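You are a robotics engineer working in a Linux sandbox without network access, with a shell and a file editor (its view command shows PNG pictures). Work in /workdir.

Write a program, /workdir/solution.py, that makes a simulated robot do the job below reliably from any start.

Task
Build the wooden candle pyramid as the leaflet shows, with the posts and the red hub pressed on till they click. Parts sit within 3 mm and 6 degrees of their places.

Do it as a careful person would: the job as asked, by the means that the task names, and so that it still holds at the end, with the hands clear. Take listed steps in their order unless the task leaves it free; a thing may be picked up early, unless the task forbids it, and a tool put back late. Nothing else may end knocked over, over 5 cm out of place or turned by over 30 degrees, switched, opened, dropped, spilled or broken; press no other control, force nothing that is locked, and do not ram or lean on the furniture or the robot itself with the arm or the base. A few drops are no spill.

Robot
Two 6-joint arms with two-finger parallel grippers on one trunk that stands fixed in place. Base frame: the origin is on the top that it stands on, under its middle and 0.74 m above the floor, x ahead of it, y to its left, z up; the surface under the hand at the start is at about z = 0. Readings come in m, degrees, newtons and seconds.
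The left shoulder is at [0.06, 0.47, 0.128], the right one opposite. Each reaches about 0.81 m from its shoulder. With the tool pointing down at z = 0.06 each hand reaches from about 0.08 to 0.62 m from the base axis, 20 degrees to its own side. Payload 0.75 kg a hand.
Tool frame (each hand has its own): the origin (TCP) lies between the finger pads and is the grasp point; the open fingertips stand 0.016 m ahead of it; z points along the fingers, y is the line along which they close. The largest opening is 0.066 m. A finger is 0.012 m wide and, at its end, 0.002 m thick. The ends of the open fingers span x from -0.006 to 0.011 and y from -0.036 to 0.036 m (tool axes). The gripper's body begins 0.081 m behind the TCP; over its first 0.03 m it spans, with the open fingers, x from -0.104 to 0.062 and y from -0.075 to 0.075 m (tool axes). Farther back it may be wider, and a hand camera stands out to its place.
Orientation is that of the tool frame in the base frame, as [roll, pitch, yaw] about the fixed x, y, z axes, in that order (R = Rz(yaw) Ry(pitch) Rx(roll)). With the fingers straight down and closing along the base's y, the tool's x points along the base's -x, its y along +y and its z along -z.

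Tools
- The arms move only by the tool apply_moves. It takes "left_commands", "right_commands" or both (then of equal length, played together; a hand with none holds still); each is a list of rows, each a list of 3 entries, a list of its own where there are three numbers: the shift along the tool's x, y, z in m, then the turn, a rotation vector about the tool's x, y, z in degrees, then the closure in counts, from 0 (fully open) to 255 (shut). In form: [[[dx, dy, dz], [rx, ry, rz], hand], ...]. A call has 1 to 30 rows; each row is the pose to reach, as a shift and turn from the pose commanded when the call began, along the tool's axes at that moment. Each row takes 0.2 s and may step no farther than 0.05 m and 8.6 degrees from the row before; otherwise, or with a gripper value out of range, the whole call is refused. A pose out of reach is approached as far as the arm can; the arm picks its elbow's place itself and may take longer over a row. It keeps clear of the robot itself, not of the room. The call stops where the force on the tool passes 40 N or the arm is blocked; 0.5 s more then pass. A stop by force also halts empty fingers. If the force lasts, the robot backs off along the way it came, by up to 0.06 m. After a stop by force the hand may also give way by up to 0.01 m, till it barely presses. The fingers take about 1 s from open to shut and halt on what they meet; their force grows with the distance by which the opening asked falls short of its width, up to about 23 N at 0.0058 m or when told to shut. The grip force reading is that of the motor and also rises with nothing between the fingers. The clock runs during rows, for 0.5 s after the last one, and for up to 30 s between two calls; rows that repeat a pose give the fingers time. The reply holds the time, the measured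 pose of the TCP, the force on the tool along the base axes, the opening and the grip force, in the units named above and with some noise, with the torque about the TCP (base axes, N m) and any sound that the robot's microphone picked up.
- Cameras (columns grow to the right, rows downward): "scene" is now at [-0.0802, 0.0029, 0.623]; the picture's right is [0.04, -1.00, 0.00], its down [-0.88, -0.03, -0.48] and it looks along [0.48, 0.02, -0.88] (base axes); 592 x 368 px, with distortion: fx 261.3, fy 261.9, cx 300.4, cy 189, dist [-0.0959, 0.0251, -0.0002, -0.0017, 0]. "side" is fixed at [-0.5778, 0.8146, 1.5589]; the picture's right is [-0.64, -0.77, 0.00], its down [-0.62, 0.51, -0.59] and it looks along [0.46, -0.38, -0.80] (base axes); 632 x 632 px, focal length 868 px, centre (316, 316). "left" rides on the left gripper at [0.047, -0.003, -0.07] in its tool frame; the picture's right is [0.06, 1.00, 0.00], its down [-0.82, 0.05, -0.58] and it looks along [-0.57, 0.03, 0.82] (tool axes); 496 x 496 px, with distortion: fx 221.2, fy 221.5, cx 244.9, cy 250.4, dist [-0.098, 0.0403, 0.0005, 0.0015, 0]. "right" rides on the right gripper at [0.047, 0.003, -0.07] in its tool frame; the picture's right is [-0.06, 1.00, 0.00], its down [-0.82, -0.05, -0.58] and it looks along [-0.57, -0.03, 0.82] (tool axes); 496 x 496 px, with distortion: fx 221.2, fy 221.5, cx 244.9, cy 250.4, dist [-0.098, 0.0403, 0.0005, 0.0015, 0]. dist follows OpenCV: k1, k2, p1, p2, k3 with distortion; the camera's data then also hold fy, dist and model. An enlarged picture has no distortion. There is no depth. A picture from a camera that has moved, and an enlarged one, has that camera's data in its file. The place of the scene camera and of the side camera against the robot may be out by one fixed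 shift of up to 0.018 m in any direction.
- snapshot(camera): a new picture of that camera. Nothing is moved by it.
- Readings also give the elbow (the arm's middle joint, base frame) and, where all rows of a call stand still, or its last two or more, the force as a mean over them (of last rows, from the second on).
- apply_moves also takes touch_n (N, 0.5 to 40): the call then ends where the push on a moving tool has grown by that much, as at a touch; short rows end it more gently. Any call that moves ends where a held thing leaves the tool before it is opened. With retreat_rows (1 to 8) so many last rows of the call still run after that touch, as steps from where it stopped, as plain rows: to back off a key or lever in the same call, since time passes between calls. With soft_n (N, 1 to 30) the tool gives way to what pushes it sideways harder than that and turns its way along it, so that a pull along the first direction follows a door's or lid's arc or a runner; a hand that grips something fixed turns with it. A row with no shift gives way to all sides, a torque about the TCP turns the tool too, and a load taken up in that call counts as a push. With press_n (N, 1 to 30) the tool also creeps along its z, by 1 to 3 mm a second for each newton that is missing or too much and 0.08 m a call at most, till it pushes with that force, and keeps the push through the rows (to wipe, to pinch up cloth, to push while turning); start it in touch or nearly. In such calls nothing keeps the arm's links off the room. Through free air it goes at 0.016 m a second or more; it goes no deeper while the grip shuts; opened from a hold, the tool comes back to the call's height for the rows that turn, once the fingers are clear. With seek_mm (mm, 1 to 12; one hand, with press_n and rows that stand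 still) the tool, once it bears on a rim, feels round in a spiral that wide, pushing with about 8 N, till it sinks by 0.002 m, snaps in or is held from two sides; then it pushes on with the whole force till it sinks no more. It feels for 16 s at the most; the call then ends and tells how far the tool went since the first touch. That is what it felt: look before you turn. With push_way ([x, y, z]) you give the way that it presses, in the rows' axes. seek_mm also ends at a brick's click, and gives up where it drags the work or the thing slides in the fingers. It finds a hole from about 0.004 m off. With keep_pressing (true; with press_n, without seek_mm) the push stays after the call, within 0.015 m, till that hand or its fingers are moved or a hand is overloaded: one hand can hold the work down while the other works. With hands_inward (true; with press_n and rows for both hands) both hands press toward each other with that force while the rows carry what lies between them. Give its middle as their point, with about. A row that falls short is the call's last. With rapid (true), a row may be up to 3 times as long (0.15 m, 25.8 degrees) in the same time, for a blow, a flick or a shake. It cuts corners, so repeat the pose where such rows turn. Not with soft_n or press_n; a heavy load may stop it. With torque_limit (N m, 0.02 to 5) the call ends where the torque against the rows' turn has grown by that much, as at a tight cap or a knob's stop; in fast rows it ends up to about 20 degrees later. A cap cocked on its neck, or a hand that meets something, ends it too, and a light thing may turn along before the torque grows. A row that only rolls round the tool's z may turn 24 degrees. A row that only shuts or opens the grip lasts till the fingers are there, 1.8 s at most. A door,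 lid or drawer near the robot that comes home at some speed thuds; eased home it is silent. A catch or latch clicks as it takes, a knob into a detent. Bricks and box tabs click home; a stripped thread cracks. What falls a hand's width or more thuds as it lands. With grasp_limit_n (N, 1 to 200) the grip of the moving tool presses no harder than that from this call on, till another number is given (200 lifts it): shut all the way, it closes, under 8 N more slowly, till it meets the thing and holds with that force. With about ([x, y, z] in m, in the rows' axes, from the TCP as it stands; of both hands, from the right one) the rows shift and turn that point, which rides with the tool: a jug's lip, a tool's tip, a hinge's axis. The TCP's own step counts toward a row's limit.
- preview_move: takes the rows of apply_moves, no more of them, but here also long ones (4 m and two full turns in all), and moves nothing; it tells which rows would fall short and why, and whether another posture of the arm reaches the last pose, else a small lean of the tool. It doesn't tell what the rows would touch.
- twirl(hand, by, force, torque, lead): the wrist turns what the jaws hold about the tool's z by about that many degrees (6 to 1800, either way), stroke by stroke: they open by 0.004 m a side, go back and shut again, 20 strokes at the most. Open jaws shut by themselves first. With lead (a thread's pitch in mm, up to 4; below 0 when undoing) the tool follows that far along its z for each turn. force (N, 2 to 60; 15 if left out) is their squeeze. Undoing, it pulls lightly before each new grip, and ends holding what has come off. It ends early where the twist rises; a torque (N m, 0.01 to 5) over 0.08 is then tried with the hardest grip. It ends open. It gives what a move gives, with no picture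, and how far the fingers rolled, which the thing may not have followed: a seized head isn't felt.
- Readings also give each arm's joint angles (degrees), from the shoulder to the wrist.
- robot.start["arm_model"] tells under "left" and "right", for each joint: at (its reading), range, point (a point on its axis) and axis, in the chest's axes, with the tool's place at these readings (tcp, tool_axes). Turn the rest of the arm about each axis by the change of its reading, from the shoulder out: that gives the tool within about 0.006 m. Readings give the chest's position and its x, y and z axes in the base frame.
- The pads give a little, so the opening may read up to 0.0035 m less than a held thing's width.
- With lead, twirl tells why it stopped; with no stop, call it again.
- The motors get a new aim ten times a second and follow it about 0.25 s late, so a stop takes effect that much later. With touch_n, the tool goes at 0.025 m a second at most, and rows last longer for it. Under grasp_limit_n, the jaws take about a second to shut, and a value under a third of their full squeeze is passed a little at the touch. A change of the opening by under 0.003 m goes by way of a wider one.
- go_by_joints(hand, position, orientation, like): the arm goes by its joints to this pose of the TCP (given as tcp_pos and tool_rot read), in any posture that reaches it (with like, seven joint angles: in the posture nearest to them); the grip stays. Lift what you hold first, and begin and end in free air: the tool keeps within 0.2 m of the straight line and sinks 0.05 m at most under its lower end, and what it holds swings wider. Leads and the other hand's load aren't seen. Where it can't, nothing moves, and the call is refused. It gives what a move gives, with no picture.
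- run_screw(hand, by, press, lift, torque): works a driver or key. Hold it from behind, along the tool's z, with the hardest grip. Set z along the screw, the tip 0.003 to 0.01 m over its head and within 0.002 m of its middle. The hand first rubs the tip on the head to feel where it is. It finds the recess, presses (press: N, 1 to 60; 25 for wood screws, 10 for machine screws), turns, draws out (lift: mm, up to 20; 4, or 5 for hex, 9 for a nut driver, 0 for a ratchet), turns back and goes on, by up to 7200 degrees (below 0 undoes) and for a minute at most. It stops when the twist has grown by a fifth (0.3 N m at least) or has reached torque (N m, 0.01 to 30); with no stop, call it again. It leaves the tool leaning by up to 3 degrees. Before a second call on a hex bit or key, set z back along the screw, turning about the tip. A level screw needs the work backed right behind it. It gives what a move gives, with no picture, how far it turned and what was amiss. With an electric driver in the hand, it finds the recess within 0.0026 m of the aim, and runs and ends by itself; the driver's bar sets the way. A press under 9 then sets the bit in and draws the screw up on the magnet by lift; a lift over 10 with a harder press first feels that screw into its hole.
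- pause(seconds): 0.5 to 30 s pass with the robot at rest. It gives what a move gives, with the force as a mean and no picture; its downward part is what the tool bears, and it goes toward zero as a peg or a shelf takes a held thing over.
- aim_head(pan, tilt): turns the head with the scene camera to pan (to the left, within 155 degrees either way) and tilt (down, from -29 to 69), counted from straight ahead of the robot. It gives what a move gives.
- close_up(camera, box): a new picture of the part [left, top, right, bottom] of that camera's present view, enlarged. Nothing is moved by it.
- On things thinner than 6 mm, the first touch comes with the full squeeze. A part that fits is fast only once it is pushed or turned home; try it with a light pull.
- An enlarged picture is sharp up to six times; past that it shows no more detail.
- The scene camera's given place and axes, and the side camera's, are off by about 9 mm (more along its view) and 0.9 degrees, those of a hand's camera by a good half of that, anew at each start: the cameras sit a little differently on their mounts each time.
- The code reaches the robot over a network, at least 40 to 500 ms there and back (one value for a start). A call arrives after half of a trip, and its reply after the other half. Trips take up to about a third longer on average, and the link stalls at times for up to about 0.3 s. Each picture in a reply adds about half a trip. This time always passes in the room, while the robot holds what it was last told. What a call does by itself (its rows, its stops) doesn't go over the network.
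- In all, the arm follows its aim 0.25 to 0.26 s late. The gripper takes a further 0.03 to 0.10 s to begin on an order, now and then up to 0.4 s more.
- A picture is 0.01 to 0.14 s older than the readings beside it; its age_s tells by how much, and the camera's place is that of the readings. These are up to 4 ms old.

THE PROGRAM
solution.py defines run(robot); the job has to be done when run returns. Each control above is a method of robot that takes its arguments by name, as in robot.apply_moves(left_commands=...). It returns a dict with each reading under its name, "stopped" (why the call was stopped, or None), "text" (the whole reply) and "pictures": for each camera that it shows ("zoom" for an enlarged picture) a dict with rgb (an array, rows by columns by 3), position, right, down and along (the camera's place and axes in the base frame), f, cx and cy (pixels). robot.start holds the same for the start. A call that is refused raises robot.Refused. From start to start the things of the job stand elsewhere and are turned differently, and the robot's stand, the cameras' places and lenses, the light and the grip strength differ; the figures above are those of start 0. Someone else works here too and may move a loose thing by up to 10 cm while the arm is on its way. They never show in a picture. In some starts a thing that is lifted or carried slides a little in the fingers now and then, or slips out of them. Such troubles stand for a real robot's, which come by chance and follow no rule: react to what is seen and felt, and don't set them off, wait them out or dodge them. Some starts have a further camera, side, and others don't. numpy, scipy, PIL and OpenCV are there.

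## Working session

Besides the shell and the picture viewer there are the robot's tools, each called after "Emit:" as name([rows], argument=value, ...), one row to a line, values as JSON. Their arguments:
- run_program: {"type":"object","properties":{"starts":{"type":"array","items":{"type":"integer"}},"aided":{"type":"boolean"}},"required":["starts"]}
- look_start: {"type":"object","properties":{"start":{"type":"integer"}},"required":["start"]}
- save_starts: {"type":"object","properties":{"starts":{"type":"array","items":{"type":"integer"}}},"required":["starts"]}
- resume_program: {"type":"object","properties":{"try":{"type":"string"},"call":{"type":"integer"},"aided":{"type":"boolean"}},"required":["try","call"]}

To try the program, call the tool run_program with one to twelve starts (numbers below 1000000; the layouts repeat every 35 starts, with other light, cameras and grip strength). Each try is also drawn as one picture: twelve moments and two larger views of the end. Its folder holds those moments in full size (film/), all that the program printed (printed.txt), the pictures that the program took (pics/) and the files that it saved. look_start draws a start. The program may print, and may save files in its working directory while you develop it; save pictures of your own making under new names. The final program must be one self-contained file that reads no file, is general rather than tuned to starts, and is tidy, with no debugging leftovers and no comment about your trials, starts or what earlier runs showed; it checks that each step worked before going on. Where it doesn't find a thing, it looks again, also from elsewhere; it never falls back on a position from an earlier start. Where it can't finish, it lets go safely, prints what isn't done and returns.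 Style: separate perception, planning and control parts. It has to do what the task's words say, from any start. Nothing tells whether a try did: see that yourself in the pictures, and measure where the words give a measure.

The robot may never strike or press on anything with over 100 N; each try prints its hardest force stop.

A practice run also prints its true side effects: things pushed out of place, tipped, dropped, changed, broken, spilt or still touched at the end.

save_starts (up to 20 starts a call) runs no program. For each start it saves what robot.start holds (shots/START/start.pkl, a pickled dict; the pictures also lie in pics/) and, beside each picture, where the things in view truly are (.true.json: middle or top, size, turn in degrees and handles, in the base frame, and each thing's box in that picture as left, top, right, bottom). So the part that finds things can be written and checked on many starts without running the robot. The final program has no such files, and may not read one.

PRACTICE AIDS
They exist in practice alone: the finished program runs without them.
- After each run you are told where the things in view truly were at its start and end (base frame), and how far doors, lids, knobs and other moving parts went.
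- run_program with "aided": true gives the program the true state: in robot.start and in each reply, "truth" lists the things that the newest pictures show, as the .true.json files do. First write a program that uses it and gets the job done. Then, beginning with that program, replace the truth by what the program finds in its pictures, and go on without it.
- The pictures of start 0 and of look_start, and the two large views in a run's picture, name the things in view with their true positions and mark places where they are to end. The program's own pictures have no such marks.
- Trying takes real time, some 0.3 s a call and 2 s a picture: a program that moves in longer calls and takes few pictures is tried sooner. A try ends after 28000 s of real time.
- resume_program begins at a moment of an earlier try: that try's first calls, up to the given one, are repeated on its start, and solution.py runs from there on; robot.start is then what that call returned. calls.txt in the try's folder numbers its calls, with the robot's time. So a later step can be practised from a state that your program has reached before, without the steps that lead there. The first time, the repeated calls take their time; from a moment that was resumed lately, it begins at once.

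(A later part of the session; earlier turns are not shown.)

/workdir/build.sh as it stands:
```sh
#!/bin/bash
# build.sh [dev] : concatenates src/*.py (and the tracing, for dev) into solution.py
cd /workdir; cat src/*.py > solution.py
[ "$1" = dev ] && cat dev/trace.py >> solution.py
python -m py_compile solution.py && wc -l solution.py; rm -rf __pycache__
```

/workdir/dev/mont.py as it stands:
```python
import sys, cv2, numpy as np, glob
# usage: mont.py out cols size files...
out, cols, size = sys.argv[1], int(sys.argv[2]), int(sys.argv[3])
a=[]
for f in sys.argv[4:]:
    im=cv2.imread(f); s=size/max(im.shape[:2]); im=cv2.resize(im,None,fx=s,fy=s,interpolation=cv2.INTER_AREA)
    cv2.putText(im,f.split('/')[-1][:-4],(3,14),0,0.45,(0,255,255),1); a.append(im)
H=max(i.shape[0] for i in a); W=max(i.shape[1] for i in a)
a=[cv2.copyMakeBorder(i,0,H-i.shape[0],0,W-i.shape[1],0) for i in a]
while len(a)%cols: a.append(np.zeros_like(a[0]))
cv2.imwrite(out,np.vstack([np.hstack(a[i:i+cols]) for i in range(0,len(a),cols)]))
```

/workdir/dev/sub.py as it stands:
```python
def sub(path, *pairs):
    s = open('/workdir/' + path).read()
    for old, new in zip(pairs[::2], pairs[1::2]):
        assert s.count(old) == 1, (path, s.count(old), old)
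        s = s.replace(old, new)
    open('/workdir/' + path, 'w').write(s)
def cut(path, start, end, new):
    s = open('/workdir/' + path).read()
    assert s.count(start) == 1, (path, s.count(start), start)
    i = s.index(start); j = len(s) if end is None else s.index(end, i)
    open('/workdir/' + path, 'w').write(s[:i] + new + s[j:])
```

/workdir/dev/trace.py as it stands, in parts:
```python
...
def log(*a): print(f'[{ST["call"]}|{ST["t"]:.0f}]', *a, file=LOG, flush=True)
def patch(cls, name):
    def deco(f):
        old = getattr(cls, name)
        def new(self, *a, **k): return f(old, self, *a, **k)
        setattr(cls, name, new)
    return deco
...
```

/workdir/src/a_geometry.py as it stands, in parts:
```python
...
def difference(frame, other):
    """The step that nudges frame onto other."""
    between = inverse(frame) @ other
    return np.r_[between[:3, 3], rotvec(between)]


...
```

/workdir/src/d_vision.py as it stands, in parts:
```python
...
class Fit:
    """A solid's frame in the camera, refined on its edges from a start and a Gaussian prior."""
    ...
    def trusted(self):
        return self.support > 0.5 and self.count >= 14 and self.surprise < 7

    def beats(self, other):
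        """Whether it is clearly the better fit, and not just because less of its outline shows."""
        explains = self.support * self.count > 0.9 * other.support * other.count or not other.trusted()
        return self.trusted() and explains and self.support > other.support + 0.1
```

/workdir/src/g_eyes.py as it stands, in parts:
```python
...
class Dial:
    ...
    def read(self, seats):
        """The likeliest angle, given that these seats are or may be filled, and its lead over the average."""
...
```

Emit:
run_program(starts=[35012,35013,35014,35015,35016,35017,35018,35019,35020,35021,35022,35023])

```text
start 35012: the program ran to its end; ended at 1090 s after 599 calls; force stops 0; side effects: none; picture: runs/047_start35012/film.png
truly, at the start (base frame, m): pyramid base middle [0.214, -0.001, 0.016], turned 80.0 degrees; turntable middle [0.408, -0.141, 0.076], turned 92.0 degrees; wooden snowman middle [0.465, 0.01, 0.025], turned 59.0 degrees; wooden snowman middle [0.139, -0.357, 0.025], turned -72.0 degrees; wooden snowman middle [0.212, -0.463, 0.025], turned 40.0 degrees; small red candle middle [0.161, -0.15, 0.028], turned 21.0 degrees; small red candle middle [0.405, 0.086, 0.028], turned 115.0 degrees; red crossbar middle [0.182, 0.271, 0.006], turned 123.0 degrees; wooden vane middle [0.224, 0.484, 0.006], turned 20.0 degrees; wooden vane middle [0.489, 0.145, 0.006], turned 122.0 degrees; wooden vane middle [0.356, 0.339, 0.02], turned 176.0 degrees; wooden vane middle [0.493, 0.406, 0.006], turned 54.0 degrees; wooden vane middle [0.349, 0.239, 0.02], turned 176.0 degrees; wooden vane middle [0.346, 0.189, 0.02], turned 176.0 degrees; turned post middle [0.264, -0.175, 0.061], turned -99.0 degrees; turned post middle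 [0.339, -0.323, 0.061], turned -93.0 degrees
truly, at the end (base frame, m): pyramid base middle [0.214, -0.001, 0.016], turned 80.0 degrees; turntable middle [0.214, -0.001, 0.095], turned -27.0 degrees; wooden snowman middle [0.195, 0.028, 0.052], turned -28.0 degrees; wooden snowman middle [0.198, -0.031, 0.052], turned 51.0 degrees; wooden snowman middle [0.248, 0.001, 0.052], turned -123.0 degrees; small red candle middle [0.295, -0.015, 0.046], turned 31.0 degrees; small red candle middle [0.133, 0.013, 0.046], turned 84.0 degrees; red crossbar middle [0.214, -0.001, 0.127], turned 80.0 degrees; wooden vane middle [0.155, 0.029, 0.174], turned 153.0 degrees; wooden vane middle [0.27, 0.035, 0.174], turned 33.0 degrees; wooden vane middle [0.273, -0.031, 0.174], turned -27.0 degrees; wooden vane middle [0.211, 0.065, 0.174], turned 93.0 degrees; wooden vane middle [0.218, -0.067, 0.174], turned -87.0 degrees; wooden vane middle [0.159, -0.037, 0.174], turned -147.0 degrees; turned post middle [0.227, 0.072, 0.077], turned -109.0 degrees; turned post middle [0.202, -0.074, 0.077], turned -58.0 degrees
The pyramid is built.

start 35013: the program ran to its end; ended at 909 s after 555 calls; force stops 0; side effects: none; picture: runs/047_start35013/film.png
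truly, at the start (base frame, m): pyramid base middle [0.383, -0.08, 0.016], turned -100.0 degrees; turntable middle [0.433, -0.299, 0.076], turned 50.0 degrees; wooden snowman middle [0.365, -0.436, 0.025], turned -39.0 degrees; wooden snowman middle [0.525, -0.545, 0.025], turned -28.0 degrees; wooden snowman middle [0.55, -0.203, 0.025], turned 43.0 degrees; small red candle middle [0.279, -0.409, 0.028], turned 130.0 degrees; small red candle middle [0.114, -0.1, 0.028], turned -150.0 degrees; red crossbar middle [0.134, 0.3, 0.006], turned -138.0 degrees; wooden vane middle [0.306, 0.424, 0.006], turned -35.0 degrees; wooden vane middle [0.37, 0.293, 0.02], turned -180.0 degrees; wooden vane middle [0.495, 0.258, 0.006], turned -43.0 degrees; wooden vane middle [0.37, 0.193, 0.02], turned -180.0 degrees; wooden vane middle [0.153, 0.024, 0.006], turned -159.0 degrees; wooden vane middle [0.37, 0.093, 0.02], turned 180.0 degrees; turned post middle [0.25, -0.338, 0.061], turned -120.0 degrees; turned post middle [0.431, -0.521, 0.061], turned -109.0 degrees
truly, at the end (base frame, m): pyramid base middle [0.383, -0.08, 0.016], turned -100.0 degrees; turntable middle [0.383, -0.08, 0.095], turned -152.0 degrees; wooden snowman middle [0.365, -0.109, 0.052], turned 148.0 degrees; wooden snowman middle [0.367, -0.05, 0.052], turned -14.0 degrees; wooden snowman middle [0.417, -0.081, 0.052], turned 130.0 degrees; small red candle middle [0.464, -0.095, 0.046], turned 143.0 degrees; small red candle middle [0.302, -0.066, 0.046], turned -117.0 degrees; red crossbar middle [0.383, -0.08, 0.127], turned 80.0 degrees; wooden vane middle [0.447, -0.063, 0.174], turned 15.0 degrees; wooden vane middle [0.319, -0.097, 0.175], turned -165.0 degrees; wooden vane middle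 [0.4, -0.016, 0.175], turned 75.0 degrees; wooden vane middle [0.366, -0.144, 0.174], turned -105.0 degrees; wooden vane middle [0.336, -0.033, 0.175], turned 135.0 degrees; wooden vane middle [0.43, -0.127, 0.174], turned -45.0 degrees; turned post middle [0.396, -0.007, 0.077], turned -102.0 degrees; turned post middle [0.37, -0.153, 0.077], turned -45.0 degrees
Setback: the hub is not where it was
The pyramid is built.

start 35014: the program ran to its end; ended at 1112 s after 591 calls; force stops 0; side effects: none; picture: runs/047_start35014/film.png
truly, at the start (base frame, m): pyramid base middle [0.391, 0.032, 0.016], turned -90.0 degrees; turntable middle [0.566, -0.189, 0.076], turned -72.0 degrees; wooden snowman middle [0.391, -0.318, 0.025], turned 103.0 degrees; wooden snowman middle [0.162, -0.331, 0.025], turned -10.0 degrees; wooden snowman middle [0.445, -0.408, 0.025], turned -2.0 degrees; small red candle middle [0.205, -0.057, 0.028], turned -98.0 degrees; small red candle middle [0.244, -0.028, 0.028], turned 51.0 degrees; red crossbar middle [0.219, 0.206, 0.006], turned -1.0 degrees; wooden vane middle [0.317, 0.367, 0.006], turned 173.0 degrees; wooden vane middle [0.335, 0.506, 0.006], turned -142.0 degrees; wooden vane middle [0.465, 0.349, 0.006], turned 99.0 degrees; wooden vane middle [0.133, 0.344, 0.006], turned 16.0 degrees; wooden vane middle [0.134, 0.109, 0.006], turned -13.0 degrees; wooden vane middle [0.473, 0.212, 0.006], turned -98.0 degrees; turned post middle [0.329, -0.226, 0.061], turned -82.0 degrees; turned post middle [0.318, -0.316, 0.061], turned -101.0 degrees
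truly, at the end (base frame, m): pyramid base middle [0.391, 0.032, 0.016], turned -90.0 degrees; turntable middle [0.391, 0.032, 0.095], turned 158.0 degrees; wooden snowman middle [0.357, 0.028, 0.052], turned -40.0 degrees; wooden snowman middle [0.412, 0.005, 0.052], turned 33.0 degrees; wooden snowman middle [0.404, 0.063, 0.052], turned -54.0 degrees; small red candle middle [0.473, 0.031, 0.046], turned -125.0 degrees; small red candle middle [0.308, 0.032, 0.046], turned 63.0 degrees; red crossbar middle [0.391, 0.031, 0.127], turned -90.0 degrees; wooden vane middle [0.451, 0.005, 0.174], turned -24.0 degrees; wooden vane middle [0.397, -0.034, 0.175], turned -84.0 degrees; wooden vane middle [0.337, -0.007, 0.175], turned -144.0 degrees; wooden vane middle [0.384, 0.098, 0.174], turned 96.0 degrees; wooden vane middle [0.445, 0.07, 0.174], turned 36.0 degrees; wooden vane middle [0.33, 0.059, 0.175], turned 156.0 degrees; turned post middle [0.39, -0.042, 0.077], turned -69.0 degrees; turned post middle [0.391, 0.106, 0.077], turned -73.0 degrees
The pyramid is built.

start 35015: the program ran to its end; ended at 1083 s after 614 calls; force stops 0; side effects: none; picture: runs/047_start35015/film.png
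truly, at the start (base frame, m): pyramid base middle [0.34, 0.043, 0.016], turned 176.0 degrees; turntable middle [0.179, -0.281, 0.076], turned 55.0 degrees; wooden snowman middle [0.148, -0.109, 0.025], turned 121.0 degrees; wooden snowman middle [0.48, -0.351, 0.025], turned 172.0 degrees; wooden snowman middle [0.342, -0.38, 0.025], turned -118.0 degrees; small red candle middle [0.295, -0.103, 0.028], turned 121.0 degrees; small red candle middle [0.384, -0.484, 0.028], turned -103.0 degrees; red crossbar middle [0.17, 0.296, 0.006], turned 72.0 degrees; wooden vane middle [0.239, 0.557, 0.006], turned -33.0 degrees; wooden vane middle [0.303, 0.36, 0.006], turned 171.0 degrees; wooden vane middle [0.523, 0.07, 0.006], turned -75.0 degrees; wooden vane middle [0.497, 0.238, 0.006], turned 116.0 degrees; wooden vane middle [0.37, 0.243, 0.02], turned 180.0 degrees; wooden vane middle [0.497, 0.347, 0.006], turned -13.0 degrees; turned post middle [0.281, -0.174, 0.061], turned -104.0 degrees; turned post middle [0.401, -0.257, 0.061], turned -110.0 degrees
truly, at the end (base frame, m): pyramid base middle [0.34, 0.042, 0.016], turned 176.0 degrees; turntable middle [0.34, 0.043, 0.095], turned -111.0 degrees; wooden snowman middle [0.367, 0.064, 0.052], turned 68.0 degrees; wooden snowman middle [0.309, 0.055, 0.052], turned -179.0 degrees; wooden snowman middle [0.345, 0.008, 0.052], turned 9.0 degrees; small red candle middle [0.346, 0.124, 0.046], turned 96.0 degrees; small red candle middle [0.335, -0.039, 0.046], turned -39.0 degrees; red crossbar middle [0.34, 0.042, 0.127], turned -4.0 degrees; wooden vane middle [0.391, 0.085, 0.174], turned 40.0 degrees; wooden vane middle [0.402, 0.02, 0.174], turned -20.0 degrees; wooden vane middle [0.329, 0.108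, 0.174], turned 100.0 degrees; wooden vane middle [0.289, 0.0, 0.175], turned -140.0 degrees; wooden vane middle [0.352, -0.023, 0.174], turned -80.0 degrees; wooden vane middle [0.278, 0.065, 0.175], turned 160.0 degrees; turned post middle [0.414, 0.037, 0.077], turned -124.0 degrees; turned post middle [0.267, 0.048, 0.077], turned -69.0 degrees
Setback: the candle did not go home
Setback: stopped in row 6 (left hand): the held thing left the tool; the commanded pose is now the measured one
Setback: stopped in row 19 (left hand): the held thing left the tool; the commanded pose is now the measured one
The pyramid is built.

start 35016: the program ran to its end; ended at 1041 s after 623 calls; force stops 0; side effects: none; picture: runs/047_start35016/film.png
truly, at the start (base frame, m): pyramid base middle [0.341, 0.008, 0.016], turned -93.0 degrees; turntable middle [0.429, -0.224, 0.076], turned -69.0 degrees; wooden snowman middle [0.257, -0.187, 0.025], turned -155.0 degrees; wooden snowman middle [0.266, -0.255, 0.025], turned -67.0 degrees; wooden snowman middle [0.195, -0.397, 0.025], turned -34.0 degrees; small red candle middle [0.546, -0.227, 0.028], turned 55.0 degrees; small red candle middle [0.49, -0.331, 0.028], turned -176.0 degrees; red crossbar middle [0.202, 0.37, 0.006], turned 174.0 degrees; wooden vane middle [0.518, 0.52, 0.006], turned -8.0 degrees; wooden vane middle [0.37, 0.393, 0.02], turned 180.0 degrees; wooden vane middle [0.229, 0.272, 0.006], turned -94.0 degrees; wooden vane middle [0.49, 0.349, 0.006], turned 99.0 degrees; wooden vane middle [0.299, 0.21, 0.006], turned 116.0 degrees; wooden vane middle [0.507, 0.223, 0.006], turned -75.0 degrees; turned post middle [0.195, -0.132, 0.061], turned -57.0 degrees; turned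 post middle [0.307, -0.425, 0.061], turned -77.0 degrees
truly, at the end (base frame, m): pyramid base middle [0.341, 0.009, 0.016], turned -93.0 degrees; turntable middle [0.341, 0.009, 0.095], turned -110.0 degrees; wooden snowman middle [0.309, 0.021, 0.052], turned 96.0 degrees; wooden snowman middle [0.367, 0.03, 0.052], turned -139.0 degrees; wooden snowman middle [0.347, -0.025, 0.052], turned -145.0 degrees; small red candle middle [0.259, 0.014, 0.046], turned 108.0 degrees; small red candle middle [0.423, 0.004, 0.046], turned -95.0 degrees; red crossbar middle [0.341, 0.008, 0.127], turned 87.0 degrees; wooden vane middle [0.281, -0.02, 0.175], turned -154.0 degrees; wooden vane middle [0.396, -0.028, 0.174], turned -34.0 degrees; wooden vane middle [0.401, 0.038, 0.174], turned 26.0 degrees; wooden vane middle [0.286, 0.046, 0.175], turned 146.0 degrees; wooden vane middle [0.336, -0.057, 0.175], turned -94.0 degrees; wooden vane middle [0.346, 0.075, 0.174], turned 86.0 degrees; turned post middle [0.346, 0.082, 0.077], turned -28.0 degrees; turned post middle [0.337, -0.065, 0.077], turned -36.0 degrees
The pyramid is built.

start 35017: the program ran to its end; ended at 1224 s after 667 calls; force stops 0; side effects: none; picture: runs/047_start35017/film.png
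truly, at the start (base frame, m): pyramid base middle [0.29, -0.005, 0.016], turned -90.0 degrees; turntable middle [0.47, -0.2, 0.076], turned -77.0 degrees; wooden snowman middle [0.35, -0.266, 0.025], turned -54.0 degrees; wooden snowman middle [0.426, -0.405, 0.025], turned -75.0 degrees; wooden snowman middle [0.232, -0.473, 0.025], turned 164.0 degrees; small red candle middle [0.502, -0.297, 0.028], turned -50.0 degrees; small red candle middle [0.209, -0.351, 0.028], turned -57.0 degrees; red crossbar middle [0.066, 0.343, 0.006], turned -167.0 degrees; wooden vane middle [0.25, 0.266, 0.006], turned 137.0 degrees; wooden vane middle [0.059, 0.222, 0.006], turned 164.0 degrees; wooden vane middle [0.438, 0.233, 0.006], turned 44.0 degrees; wooden vane middle [0.278, 0.444, 0.006], turned -52.0 degrees; wooden vane middle [0.132, -0.027, 0.006], turned 83.0 degrees; wooden vane middle [0.203, 0.183, 0.006], turned 9.0 degrees; turned post middle [0.243, -0.251, 0.061], turned -119.0 degrees; turned post middle [0.29, -0.341, 0.061], turned -93.0 degrees
truly, at the end (base frame, m): pyramid base middle [0.29, -0.005, 0.016], turned -90.0 degrees; turntable middle [0.29, -0.005, 0.095], turned -73.0 degrees; wooden snowman middle [0.298, 0.028, 0.052], turned 78.0 degrees; wooden snowman middle [0.257, -0.015, 0.052], turned -124.0 degrees; wooden snowman middle [0.314, -0.029, 0.052], turned -11.0 degrees; small red candle middle [0.208, -0.005, 0.046], turned 11.0 degrees; small red candle middle [0.372, -0.006, 0.046], turned -94.0 degrees; red crossbar middle [0.289, -0.006, 0.127], turned -90.0 degrees; wooden vane middle [0.291, -0.071, 0.175], turned -89.0 degrees; wooden vane middle [0.348, -0.037, 0.174], turned -29.0 degrees; wooden vane middle [0.231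, 0.026, 0.175], turned 151.0 degrees; wooden vane middle [0.346, 0.029, 0.174], turned 31.0 degrees; wooden vane middle [0.288, 0.061, 0.174], turned 91.0 degrees; wooden vane middle [0.233, -0.04, 0.175], turned -149.0 degrees; turned post middle [0.29, 0.069, 0.077], turned -105.0 degrees; turned post middle [0.289, -0.079, 0.077], turned -65.0 degrees
Setback: the crossbar is not where it was
Setback: there is no room to take the vane this way
The pyramid is built.

start 35018: the program ran to its end; ended at 994 s after 624 calls; force stops 0; side effects: none; picture: runs/047_start35018/film.png
truly, at the start (base frame, m): pyramid base middle [0.294, -0.03, 0.016], turned 12.0 degrees; turntable middle [0.349, -0.287, 0.076], turned 175.0 degrees; wooden snowman middle [0.635, -0.193, 0.025], turned 29.0 degrees; wooden snowman middle [0.057, -0.136, 0.025], turned -55.0 degrees; wooden snowman middle [0.152, -0.251, 0.025], turned -82.0 degrees; small red candle middle [0.268, -0.256, 0.028], turned -27.0 degrees; small red candle middle [0.457, -0.461, 0.028], turned 8.0 degrees; red crossbar middle [0.237, 0.414, 0.006], turned 106.0 degrees; wooden vane middle [0.476, 0.238, 0.006], turned 75.0 degrees; wooden vane middle [0.511, 0.392, 0.006], turned -96.0 degrees; wooden vane middle [0.34, 0.518, 0.006], turned -84.0 degrees; wooden vane middle [0.367, 0.299, 0.02], turned 178.0 degrees; wooden vane middle [0.495, 0.004, 0.006], turned -98.0 degrees; wooden vane middle [0.167, 0.204, 0.006], turned 41.0 degrees; turned post middle [0.388, -0.183, 0.061], turned -100.0 degrees; turned post middle [0.519, -0.405, 0.061], turned -116.0 degrees
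truly, at the end (base frame, m): pyramid base middle [0.294, -0.03, 0.016], turned 12.0 degrees; turntable middle [0.294, -0.03, 0.095], turned 168.0 degrees; wooden snowman middle [0.262, -0.04, 0.052], turned -19.0 degrees; wooden snowman middle [0.319, -0.053, 0.052], turned -129.0 degrees; wooden snowman middle [0.302, 0.004, 0.052], turned -153.0 degrees; small red candle middle [0.277, 0.05, 0.046], turned -8.0 degrees; small red candle middle [0.312, -0.11, 0.046], turned 60.0 degrees; red crossbar middle [0.294, -0.03, 0.127], turned 12.0 degrees; wooden vane middle [0.237, -0.064, 0.175], turned -149.0 degrees; wooden vane middle [0.236, 0.002, 0.175], turned 151.0 degrees; wooden vane middle [0.351, 0.004, 0.174], turned 31.0 degrees; wooden vane middle [0.352, -0.061, 0.174], turned -29.0 degrees; wooden vane middle [0.293, 0.037, 0.174], turned 91.0 degrees; wooden vane middle [0.296, -0.096, 0.175], turned -89.0 degrees; turned post middle [0.367, -0.014, 0.077], turned -103.0 degrees; turned post middle [0.222, -0.045, 0.077], turned -60.0 degrees
Setback: the candle did not go home
Setback: the crossbar did not go home
The pyramid is built.

start 35019: the program ran to its end; ended at 819 s after 562 calls; force stops 0; side effects: none; picture: runs/047_start35019/film.png
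truly, at the start (base frame, m): pyramid base middle [0.37, -0.01, 0.016], turned -157.0 degrees; turntable middle [0.489, -0.47, 0.076], turned 75.0 degrees; wooden snowman middle [0.538, -0.213, 0.025], turned 105.0 degrees; wooden snowman middle [0.253, -0.33, 0.025], turned -122.0 degrees; wooden snowman middle [0.463, -0.216, 0.025], turned -34.0 degrees; small red candle middle [0.521, -0.332, 0.028], turned 173.0 degrees; small red candle middle [0.446, -0.349, 0.028], turned -113.0 degrees; red crossbar middle [0.155, 0.24, 0.006], turned 110.0 degrees; wooden vane middle [0.349, 0.544, 0.006], turned -135.0 degrees; wooden vane middle [0.481, 0.204, 0.006], turned 80.0 degrees; wooden vane middle [0.369, 0.343, 0.02], turned 180.0 degrees; wooden vane middle [0.369, 0.293, 0.02], turned 180.0 degrees; wooden vane middle [0.288, 0.178, 0.006], turned -167.0 degrees; wooden vane middle [0.573, 0.408, 0.006], turned 113.0 degrees; turned post middle [0.32, -0.241, 0.061], turned -58.0 degrees; turned post middle [0.423, -0.309, 0.061], turned -106.0 degrees
truly, at the end (base frame, m): pyramid base middle [0.37, -0.01, 0.016], turned -157.0 degrees; turntable middle [0.37, -0.009, 0.095], turned 83.0 degrees; wooden snowman middle [0.357, 0.022, 0.052], turned -25.0 degrees; wooden snowman middle [0.404, -0.014, 0.052], turned 169.0 degrees; wooden snowman middle [0.349, -0.037, 0.052], turned 0.0 degrees; small red candle middle [0.402, -0.085, 0.046], turned -144.0 degrees; small red candle middle [0.338, 0.066, 0.046], turned -130.0 degrees; red crossbar middle [0.37, -0.01, 0.127], turned 23.0 degrees; wooden vane middle [0.431, 0.017, 0.174], turned 24.0 degrees; wooden vane middle [0.316, 0.03, 0.175], turned 144.0 degrees; wooden vane middle [0.363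, -0.075, 0.174], turned -96.0 degrees; wooden vane middle [0.423, -0.049, 0.174], turned -36.0 degrees; wooden vane middle [0.309, -0.036, 0.175], turned -156.0 degrees; wooden vane middle [0.378, 0.057, 0.174], turned 84.0 degrees; turned post middle [0.439, 0.019, 0.077], turned -36.0 degrees; turned post middle [0.302, -0.038, 0.077], turned -69.0 degrees
Setback: the turntable is not where it was
The pyramid is built.

start 35020: the program ran to its end; ended at 1311 s after 629 calls; force stops 0; side effects: none; picture: runs/047_start35020/film.png
truly, at the start (base frame, m): pyramid base middle [0.218, -0.092, 0.016], turned -6.0 degrees; turntable middle [0.387, -0.581, 0.076], turned 161.0 degrees; wooden snowman middle [0.429, -0.297, 0.025], turned 5.0 degrees; wooden snowman middle [0.521, -0.36, 0.025], turned 45.0 degrees; wooden snowman middle [0.206, -0.459, 0.01], turned 72.0 degrees; small red candle middle [0.334, -0.475, 0.028], turned 30.0 degrees; small red candle middle [0.213, -0.477, 0.028], turned -23.0 degrees; red crossbar middle [0.072, 0.215, 0.006], turned 148.0 degrees; wooden vane middle [0.214, 0.319, 0.006], turned -81.0 degrees; wooden vane middle [0.466, 0.203, 0.006], turned -108.0 degrees; wooden vane middle [0.241, 0.117, 0.006], turned 90.0 degrees; wooden vane middle [0.3, 0.283, 0.006], turned -84.0 degrees; wooden vane middle [0.451, 0.05, 0.006], turned 78.0 degrees; wooden vane middle [0.392, -0.08, 0.006], turned 42.0 degrees; turned post middle [0.243, -0.293, 0.061], turned -74.0 degrees; turned post middle [0.33, -0.386, 0.061], turned -64.0 degrees
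truly, at the end (base frame, m): pyramid base middle [0.219, -0.091, 0.016], turned -6.0 degrees; turntable middle [0.218, -0.091, 0.095], turned 116.0 degrees; wooden snowman middle [0.249, -0.076, 0.052], turned 152.0 degrees; wooden snowman middle [0.19, -0.073, 0.052], turned 57.0 degrees; wooden snowman middle [0.216, -0.126, 0.052], turned 58.0 degrees; small red candle middle [0.21, -0.173, 0.046], turned 79.0 degrees; small red candle middle [0.227, -0.01, 0.046], turned -43.0 degrees; red crossbar middle [0.218, -0.091, 0.127], turned -6.0 degrees; wooden vane middle [0.262, -0.141, 0.174], turned -48.0 degrees; wooden vane middle [0.197, -0.154, 0.175], turned -108.0 degrees; wooden vane middle [0.239, -0.028, 0.175], turned 72.0 degrees; wooden vane middle [0.174, -0.042, 0.175], turned 132.0 degrees; wooden vane middle [0.153, -0.105, 0.175], turned -168.0 degrees; wooden vane middle [0.283, -0.078, 0.175], turned 12.0 degrees; turned post middle [0.145, -0.084, 0.077], turned -65.0 degrees; turned post middle [0.292, -0.099, 0.077], turned -56.0 degrees
The pyramid is built.

start 35021: the program ran to its end; ended at 1181 s after 694 calls; force stops 0; side effects: none; picture: runs/047_start35021/film.png
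truly, at the start (base frame, m): pyramid base middle [0.34, -0.077, 0.016], turned -90.0 degrees; turntable middle [0.408, -0.267, 0.076], turned -72.0 degrees; wooden snowman middle [0.537, -0.243, 0.025], turned -34.0 degrees; wooden snowman middle [0.228, -0.333, 0.025], turned 45.0 degrees; wooden snowman middle [0.085, -0.287, 0.025], turned 157.0 degrees; small red candle middle [0.407, -0.534, 0.028], turned 145.0 degrees; small red candle middle [0.237, -0.509, 0.028], turned -95.0 degrees; red crossbar middle [0.185, -0.115, 0.006], turned 102.0 degrees; wooden vane middle [0.161, 0.262, 0.006], turned -111.0 degrees; wooden vane middle [0.39, 0.294, 0.02], turned -180.0 degrees; wooden vane middle [0.301, 0.338, 0.006], turned -102.0 degrees; wooden vane middle [0.491, 0.065, 0.006], turned 65.0 degrees; wooden vane middle [0.123, 0.101, 0.006], turned -102.0 degrees; wooden vane middle [0.194, 0.121, 0.006], turned 62.0 degrees; turned post middle [0.297, -0.343, 0.061], turned -67.0 degrees; turned post middle [0.276, -0.445, 0.061], turned -115.0 degrees
truly, at the end (base frame, m): pyramid base middle [0.34, -0.076, 0.016], turned -90.0 degrees; turntable middle [0.34, -0.076, 0.095], turned 175.0 degrees; wooden snowman middle [0.343, -0.042, 0.052], turned 141.0 degrees; wooden snowman middle [0.309, -0.091, 0.052], turned 86.0 degrees; wooden snowman middle [0.369, -0.095, 0.052], turned -26.0 degrees; small red candle middle [0.422, -0.076, 0.046], turned -157.0 degrees; small red candle middle [0.259, -0.076, 0.046], turned -28.0 degrees; red crossbar middle [0.34, -0.076, 0.127], turned 90.0 degrees; wooden vane middle [0.383, -0.127, 0.174], turned -50.0 degrees; wooden vane middle [0.298, -0.025, 0.175], turned 130.0 degrees; wooden vane middle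 [0.275, -0.088, 0.175], turned -170.0 degrees; wooden vane middle [0.318, -0.139, 0.174], turned -110.0 degrees; wooden vane middle [0.363, -0.014, 0.174], turned 70.0 degrees; wooden vane middle [0.406, -0.064, 0.174], turned 10.0 degrees; turned post middle [0.34, -0.002, 0.077], turned -39.0 degrees; turned post middle [0.34, -0.15, 0.077], turned 19.0 degrees
Setback: the turntable did not go home
Setback: the crossbar is not where it was
Setback: the vane is not where it was
Setback: the vane would not go in
The pyramid is built.

start 35022: the program ran to its end; ended at 952 s after 539 calls; force stops 0; side effects: none; picture: runs/047_start35022/film.png
truly, at the start (base frame, m): pyramid base middle [0.198, -0.007, 0.016], turned 176.0 degrees; turntable middle [0.425, -0.279, 0.076], turned -92.0 degrees; wooden snowman middle [0.346, 0.029, 0.025], turned -156.0 degrees; wooden snowman middle [0.314, -0.153, 0.025], turned -58.0 degrees; wooden snowman middle [0.465, -0.549, 0.025], turned 58.0 degrees; small red candle middle [0.059, -0.146, 0.028], turned 104.0 degrees; small red candle middle [0.239, -0.289, 0.028], turned -21.0 degrees; red crossbar middle [0.413, 0.469, 0.006], turned 2.0 degrees; wooden vane middle [0.21, 0.172, 0.006], turned 149.0 degrees; wooden vane middle [0.228, 0.381, 0.006], turned -70.0 degrees; wooden vane middle [0.339, 0.243, 0.006], turned 85.0 degrees; wooden vane middle [0.479, 0.027, 0.006], turned -15.0 degrees; wooden vane middle [0.439, -0.114, 0.006], turned -154.0 degrees; wooden vane middle [0.501, 0.125, 0.006], turned -156.0 degrees; turned post middle [0.235, -0.206, 0.061], turned -58.0 degrees; turned post middle [0.513, -0.468, 0.061], turned -65.0 degrees
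truly, at the end (base frame, m): pyramid base middle [0.198, -0.007, 0.016], turned 176.0 degrees; turntable middle [0.198, -0.007, 0.095], turned 164.0 degrees; wooden snowman middle [0.208, 0.025, 0.052], turned 20.0 degrees; wooden snowman middle [0.221, -0.032, 0.052], turned 133.0 degrees; wooden snowman middle [0.165, -0.015, 0.052], turned 29.0 degrees; small red candle middle [0.203, 0.074, 0.046], turned 127.0 degrees; small red candle middle [0.193, -0.089, 0.046], turned -29.0 degrees; red crossbar middle [0.198, -0.007, 0.127], turned -4.0 degrees; wooden vane middle [0.229, -0.066, 0.174], turned -62.0 degrees; wooden vane middle [0.264, -0.01, 0.174], turned -2.0 degrees; wooden vane middle [0.163, -0.063, 0.174], turned -122.0 degrees; wooden vane middle [0.132, -0.005, 0.175], turned 178.0 degrees; wooden vane middle [0.167, 0.052, 0.174], turned 118.0 degrees; wooden vane middle [0.233, 0.049, 0.174], turned 58.0 degrees; turned post middle [0.272, -0.012, 0.077], turned -92.0 degrees; turned post middle [0.124, -0.002, 0.077], turned 7.0 degrees
The pyramid is built.

start 35023: the program ran to its end; ended at 919 s after 580 calls; force stops 0; side effects: none; picture: runs/047_start35023/film.png
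truly, at the start (base frame, m): pyramid base middle [0.321, 0.042, 0.016], turned -91.0 degrees; turntable middle [0.425, -0.16, 0.076], turned -102.0 degrees; wooden snowman middle [0.504, 0.094, 0.025], turned -108.0 degrees; wooden snowman middle [0.297, -0.219, 0.025], turned -94.0 degrees; wooden snowman middle [0.198, -0.416, 0.025], turned -108.0 degrees; small red candle middle [0.558, -0.23, 0.028], turned 161.0 degrees; small red candle middle [0.329, -0.158, 0.028], turned -90.0 degrees; red crossbar middle [0.251, 0.274, 0.006], turned -94.0 degrees; wooden vane middle [0.303, 0.496, 0.006], turned -141.0 degrees; wooden vane middle [0.104, 0.129, 0.006], turned 140.0 degrees; wooden vane middle [0.519, 0.501, 0.006], turned 82.0 degrees; wooden vane middle [0.354, 0.33, 0.02], turned 177.0 degrees; wooden vane middle [0.351, 0.281, 0.02], turned 177.0 degrees; wooden vane middle [0.497, 0.288, 0.006], turned -125.0 degrees; turned post middle [0.235, -0.213, 0.061], turned -82.0 degrees; turned post middle [0.477, -0.339, 0.061], turned -69.0 degrees
truly, at the end (base frame, m): pyramid base middle [0.321, 0.041, 0.016], turned -91.0 degrees; turntable middle [0.321, 0.041, 0.095], turned -155.0 degrees; wooden snowman middle [0.355, 0.038, 0.052], turned 51.0 degrees; wooden snowman middle [0.307, 0.073, 0.052], turned 110.0 degrees; wooden snowman middle [0.301, 0.013, 0.052], turned 143.0 degrees; small red candle middle [0.239, 0.042, 0.046], turned -153.0 degrees; small red candle middle [0.403, 0.04, 0.046], turned -36.0 degrees; red crossbar middle [0.321, 0.041, 0.127], turned -91.0 degrees; wooden vane middle [0.372, 0.084, 0.174], turned 40.0 degrees; wooden vane middle [0.258, 0.064, 0.175], turned 160.0 degrees; wooden vane middle [0.27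, -0.001, 0.175], turned -140.0 degrees; wooden vane middle [0.383, 0.018, 0.174], turned -20.0 degrees; wooden vane middle [0.332, -0.024, 0.175], turned -80.0 degrees; wooden vane middle [0.31, 0.107, 0.174], turned 99.0 degrees; turned post middle [0.323, 0.115, 0.077], turned -100.0 degrees; turned post middle [0.32, -0.033, 0.077], turned -25.0 degrees
The pyramid is built.
```

```bash
cd /workdir && cp -r src bak/src_ctx11b; sh() { grep -v presence runs/047_start$1/log.txt | sed -E 's#(sup [0-9.]+)/[0-9./]{40,}#\1/...#' | grep -B$3 -A$4 "SETBACK $2" | cut -c1-135; echo; }; sh 35017 "the crossbar is not" 2 2; sh 35021 "the crossbar is not" 2 2; sh 35018 "the crossbar did" 4 2; sh 35015 "the candle did" 4 0; sh 35018 "the candle did" 4 0; sh 35021 "the turntable did" 4 0
```

```text
[321|571]   fit 114 left crossbar FAIL sup 0.25/... n 42 sur 2.0 [ 15.7   -0.94   9.3    1.78 -11.59  -1.39]
[321|571]   FORGET crossbar [131.1 337.7  11. ] yaw 26 tilt 90.0
[321|571] !!!!! SETBACK the crossbar is not where it was
[322|571] travel left to [399. 422. 373.] [ -8.  -8.  72.   0. 100.   0.] room 25.0 25.0
[325|586]   fit 115 scene base ok sup 0.93 n 241 sur 0.2 [ 0.04  0.02  0.02 -0.02  0.01 -0.01]

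[308|524]   fit 128 right crossbar ok sup 0.87 n 124 sur 4.8 [20.21 -7.07 -0.12 -0.    0.02 -4.55]
[308|524]   FOUND crossbar [120.6 -62.   -0. ] yaw 100 tilt 0.0
[308|524] !!!!! SETBACK the crossbar is not where it was
[309|524] ===== PICK crossbar right cost 3.5 grip 2 spare False at [120.6 -62.   -0. ] yaw 100 tilt 0.0 
[309|524] travel right to [121. -65.  66.] [ 81.  14. 104.   2.  57. -20.] room 25.0 25.0

[314|486]   fit 124 left base ok sup 0.96 n 180 sur 0.3 [ 0.02 -0.14 -0.01 -0.03  0.01 -0.  ]
[315|488]   stroke -10.6 [-0.26  0.48 -0.04  0.51 -0.09 -0.17] F [  2.8 -10.    9.3] gap 20.8 q [-74.  39.  54.  34.  85. -89.]
[316|488]   fit 125 left crossbar ok sup 0.85/... n 87 sur 1.2 [ 5.35 -0.02  0.16  0.11  1.09  0.05]
[316|488]   fit 126 left base ok sup 0.94 n 167 sur 0.6 [ 0.19  0.05  0.02  0.03 -0.02 -0.01]
[316|488] !!!!! SETBACK the crossbar did not go home
[318|494]   glide off by [-0.62  0.46 -3.98] [-0.55  6.34 20.94 -0.08  0.3  -0.16] F [ 0.4 -0.1 -3.7] gap 20.8 q [-74.  39.  50.  35.  
[319|495]   glide off by [-0.4  -0.15  2.87] [-0.8   6.14 48.84 -0.23 -0.1  -0.14] F [-3.  10.2 -3. ] gap 20.8 q [-74.  39.  45.  34.  

[248|445]   stroke -8.2 [ 1.61  0.28  0.47  0.12 -0.33  0.  ] F [-0.5  1.4  9. ] gap 12.7 q [-53.  12. 109.   4.  37.  -6.]
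[249|445]   fit 98 left candle ok sup 0.48/... n 77 sur 1.2 [ 0.88 -2.25 -0.62 -3.72 -1.42  0.06]
[249|445]   SLID candle [  2.18  -7.44   0.49 -11.52  -3.37  -0.01]
[249|445]   fit 99 left base ok sup 0.96 n 241 sur 0.7 [-0.09 -0.07 -0.21 -0.03 -0.   -0.01]
[249|445] !!!!! SETBACK the candle did not go home

[258|401]   stroke -5.7 [ 0.62  0.59 -1.43 -0.05  0.26 -0.  ] F [-0.4 -2.1  5.2] gap 12.6 q [68. 40. 63. -1. 66. -6.]
[259|401]   fit 100 right candle ok sup 0.64/... n 29 sur 1.8 [-0.24  3.72 -3.31 -0.61 -0.67 -0.17]
[259|401]   SLID candle [-0.41  1.41 -7.86  0.    0.    0.  ]
[259|401]   fit 101 right base ok sup 0.86 n 149 sur 0.5 [-0.08  0.08  0.12  0.03  0.02 -0.04]
[259|401] !!!!! SETBACK the candle did not go home

[78|127]   stroke -10.0 [ 0.31  0.33  6.73 -0.02  0.15  0.  ] F [1.  1.  1.8] gap 11.0 q [ 47.  17. 104.  30.  40. -65.]
[79|128]   stroke -8.7 [ 1.2   0.37  1.    0.13 -0.06 -0.  ] F [-0.8 -2.5  8.9] gap 11.0 q [ 47.  18. 104.  31.  39. -66.]
[80|128]   fit 31 right turntable ok sup 0.09/... n 259 sur 3.8 [-0.83  0.82 11.35  0.87  1.07 -1.15]
[80|128]   fit 32 right base ok sup 0.81 n 184 sur 0.3 [ 0.13 -0.05 -0.04  0.   -0.01 -0.01]
[80|128] !!!!! SETBACK the turntable did not go home
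```

```bash
cd /workdir && python dev/mont.py pics/v.png 5 280 runs/047_start35018/fits/{123,125}.jpg runs/047_start35017/fits/{112,113,114}.jpg; grep -v presence runs/047_start35017/log.txt | sed -E 's#(sup [0-9.]+)/[0-9./]{40,}#\1/...#' | grep crossbar | cut -c1-135 | sed -n 3,14p
```

```text
[315|559] ===== PICK crossbar left cost 23.9 grip 26 spare True at [ 63.  341.4  -0. ] yaw 13 tilt 0.0 spot
[319|571]   fit 113 left crossbar FAIL sup 0.00/0.00 n 130 sur 0.0 [-0.01 -0.01  0.   -0.   -0.    0.  ]
[319|571]   FORGET crossbar [ 63.  341.4  -0. ] yaw 13 tilt 0.0
[321|571]   fit 114 left crossbar FAIL sup 0.25/... n 42 sur 2.0 [ 15.7   -0.94   9.3    1.78 -11.59  -1.39]
[321|571]   FORGET crossbar [131.1 337.7  11. ] yaw 26 tilt 90.0
[321|571] !!!!! SETBACK the crossbar is not where it was
[328|586]   fit 116 scene crossbar ok sup 0.99 n 206 sur 0.4 [ 1.51 -0.15 -0.01  0.    0.    0.2 ]
[328|586]   FOUND crossbar [159.7 332.6  -0. ] yaw 13 tilt 0.0
[328|586] ===== PICK crossbar left cost 6.0 grip 3 spare False at [159.7 332.6  -0. ] yaw 13 tilt 0.0 
[331|598]   fit 117 left crossbar ok sup 0.99 n 215 sur 0.5 [-0.08  0.05  0.25  0.    0.   -0.19]
[333|600]   fit 118 left crossbar ok sup 1.00 n 203 sur 0.3 [-0.08  0.03 -0.06 -0.01 -0.02 -0.02]
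[337|607]   fit 119 left crossbar ok sup 1.00 n 166 sur 1.1 [-0.66  1.06 -0.2   0.53 -0.   -0.07]
```

View /workdir/pics/v.png

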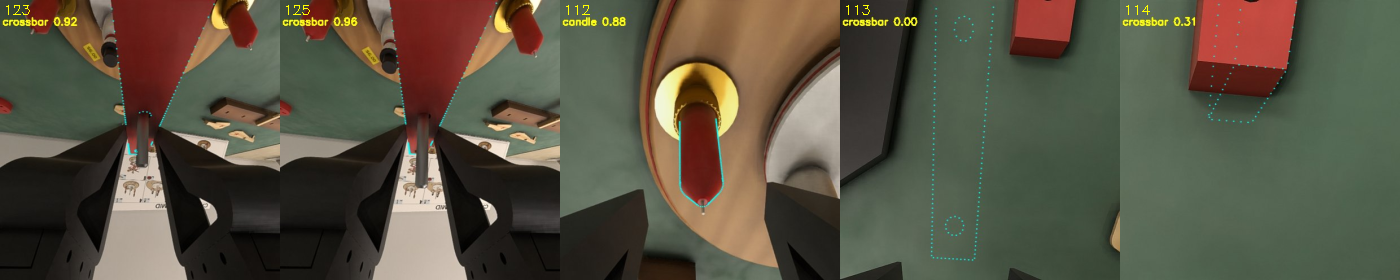

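```bash
cd /workdir && export OMP_NUM_THREADS=1 && python - <<'E'
exec(open('/workdir/dev/sub.py').read())
sub('src/d_vision.py', "self.support * self.count > 0.9 * other.support * other.count or", "self.support * self.count > (other.support + 0.05) * other.count or")
E
cat >> dev/trace.py <<'E'
@patch(Fit, 'beats')
def _(old, self, other):
    r = old(self, other)
    if self.trusted() and other.trusted() and self.support > other.support + 0.1: log(f'  presence CHALLENGE {other.support:.2f} x {other.count:.0f} -> {self.support:.2f} x {self.count:.0f} {r} next fit {ST["fit"] + 1}', difference(other.frame, self.frame))
    return r
E
./build.sh dev; python dev/vbar.py | cut -c1-60
```

```text
2772 solution.py
True
found True [157.4 351.6  -0.5] 124.03505440476063
353 0.9999827042433141
table -70 1.0 [ 0.7 -0.2  0.1  0.  -0.  -0.1] 4.8
table -45 1.0 [ 1.3 -0.2  0.1  0.  -0.  -0.2] 5.8
table -20 1.0 [-0.1 -0.1  0.1 -0.1 -0.4 -0. ] 0.3
table -9 1.0 [-0.2  0.   0.   0.1 -0.1  0. ] 0.6
table -4 1.0 [-2.6  0.2 -0.1 -0.1 -0.1  0.3] 0.1
table 4 0.94 [ 1.3  0.   0.2  0.1  1.1 -0. ] 0.1
table 9 1.0 [-0.7  0.   0.  -0.  -0.1  0. ] 4.1
table 20 1.0 [-1.1  0.  -0.  -0.  -0.3  0.1] 4.1
table 45 1.0 [-1.   0.  -0.  -0.  -0.1  0. ] 4.4
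table 70 1.0 [-1.  0. -0.  0. -0.  0.] 3.8
360 ok [-77.7   0.1  21.3] 5.439097469700679
364 ok [-80.9  -0.   21.5] 19.319813814534463
371 ok [-81.   -0.   21.4] 19.40301006578347
```

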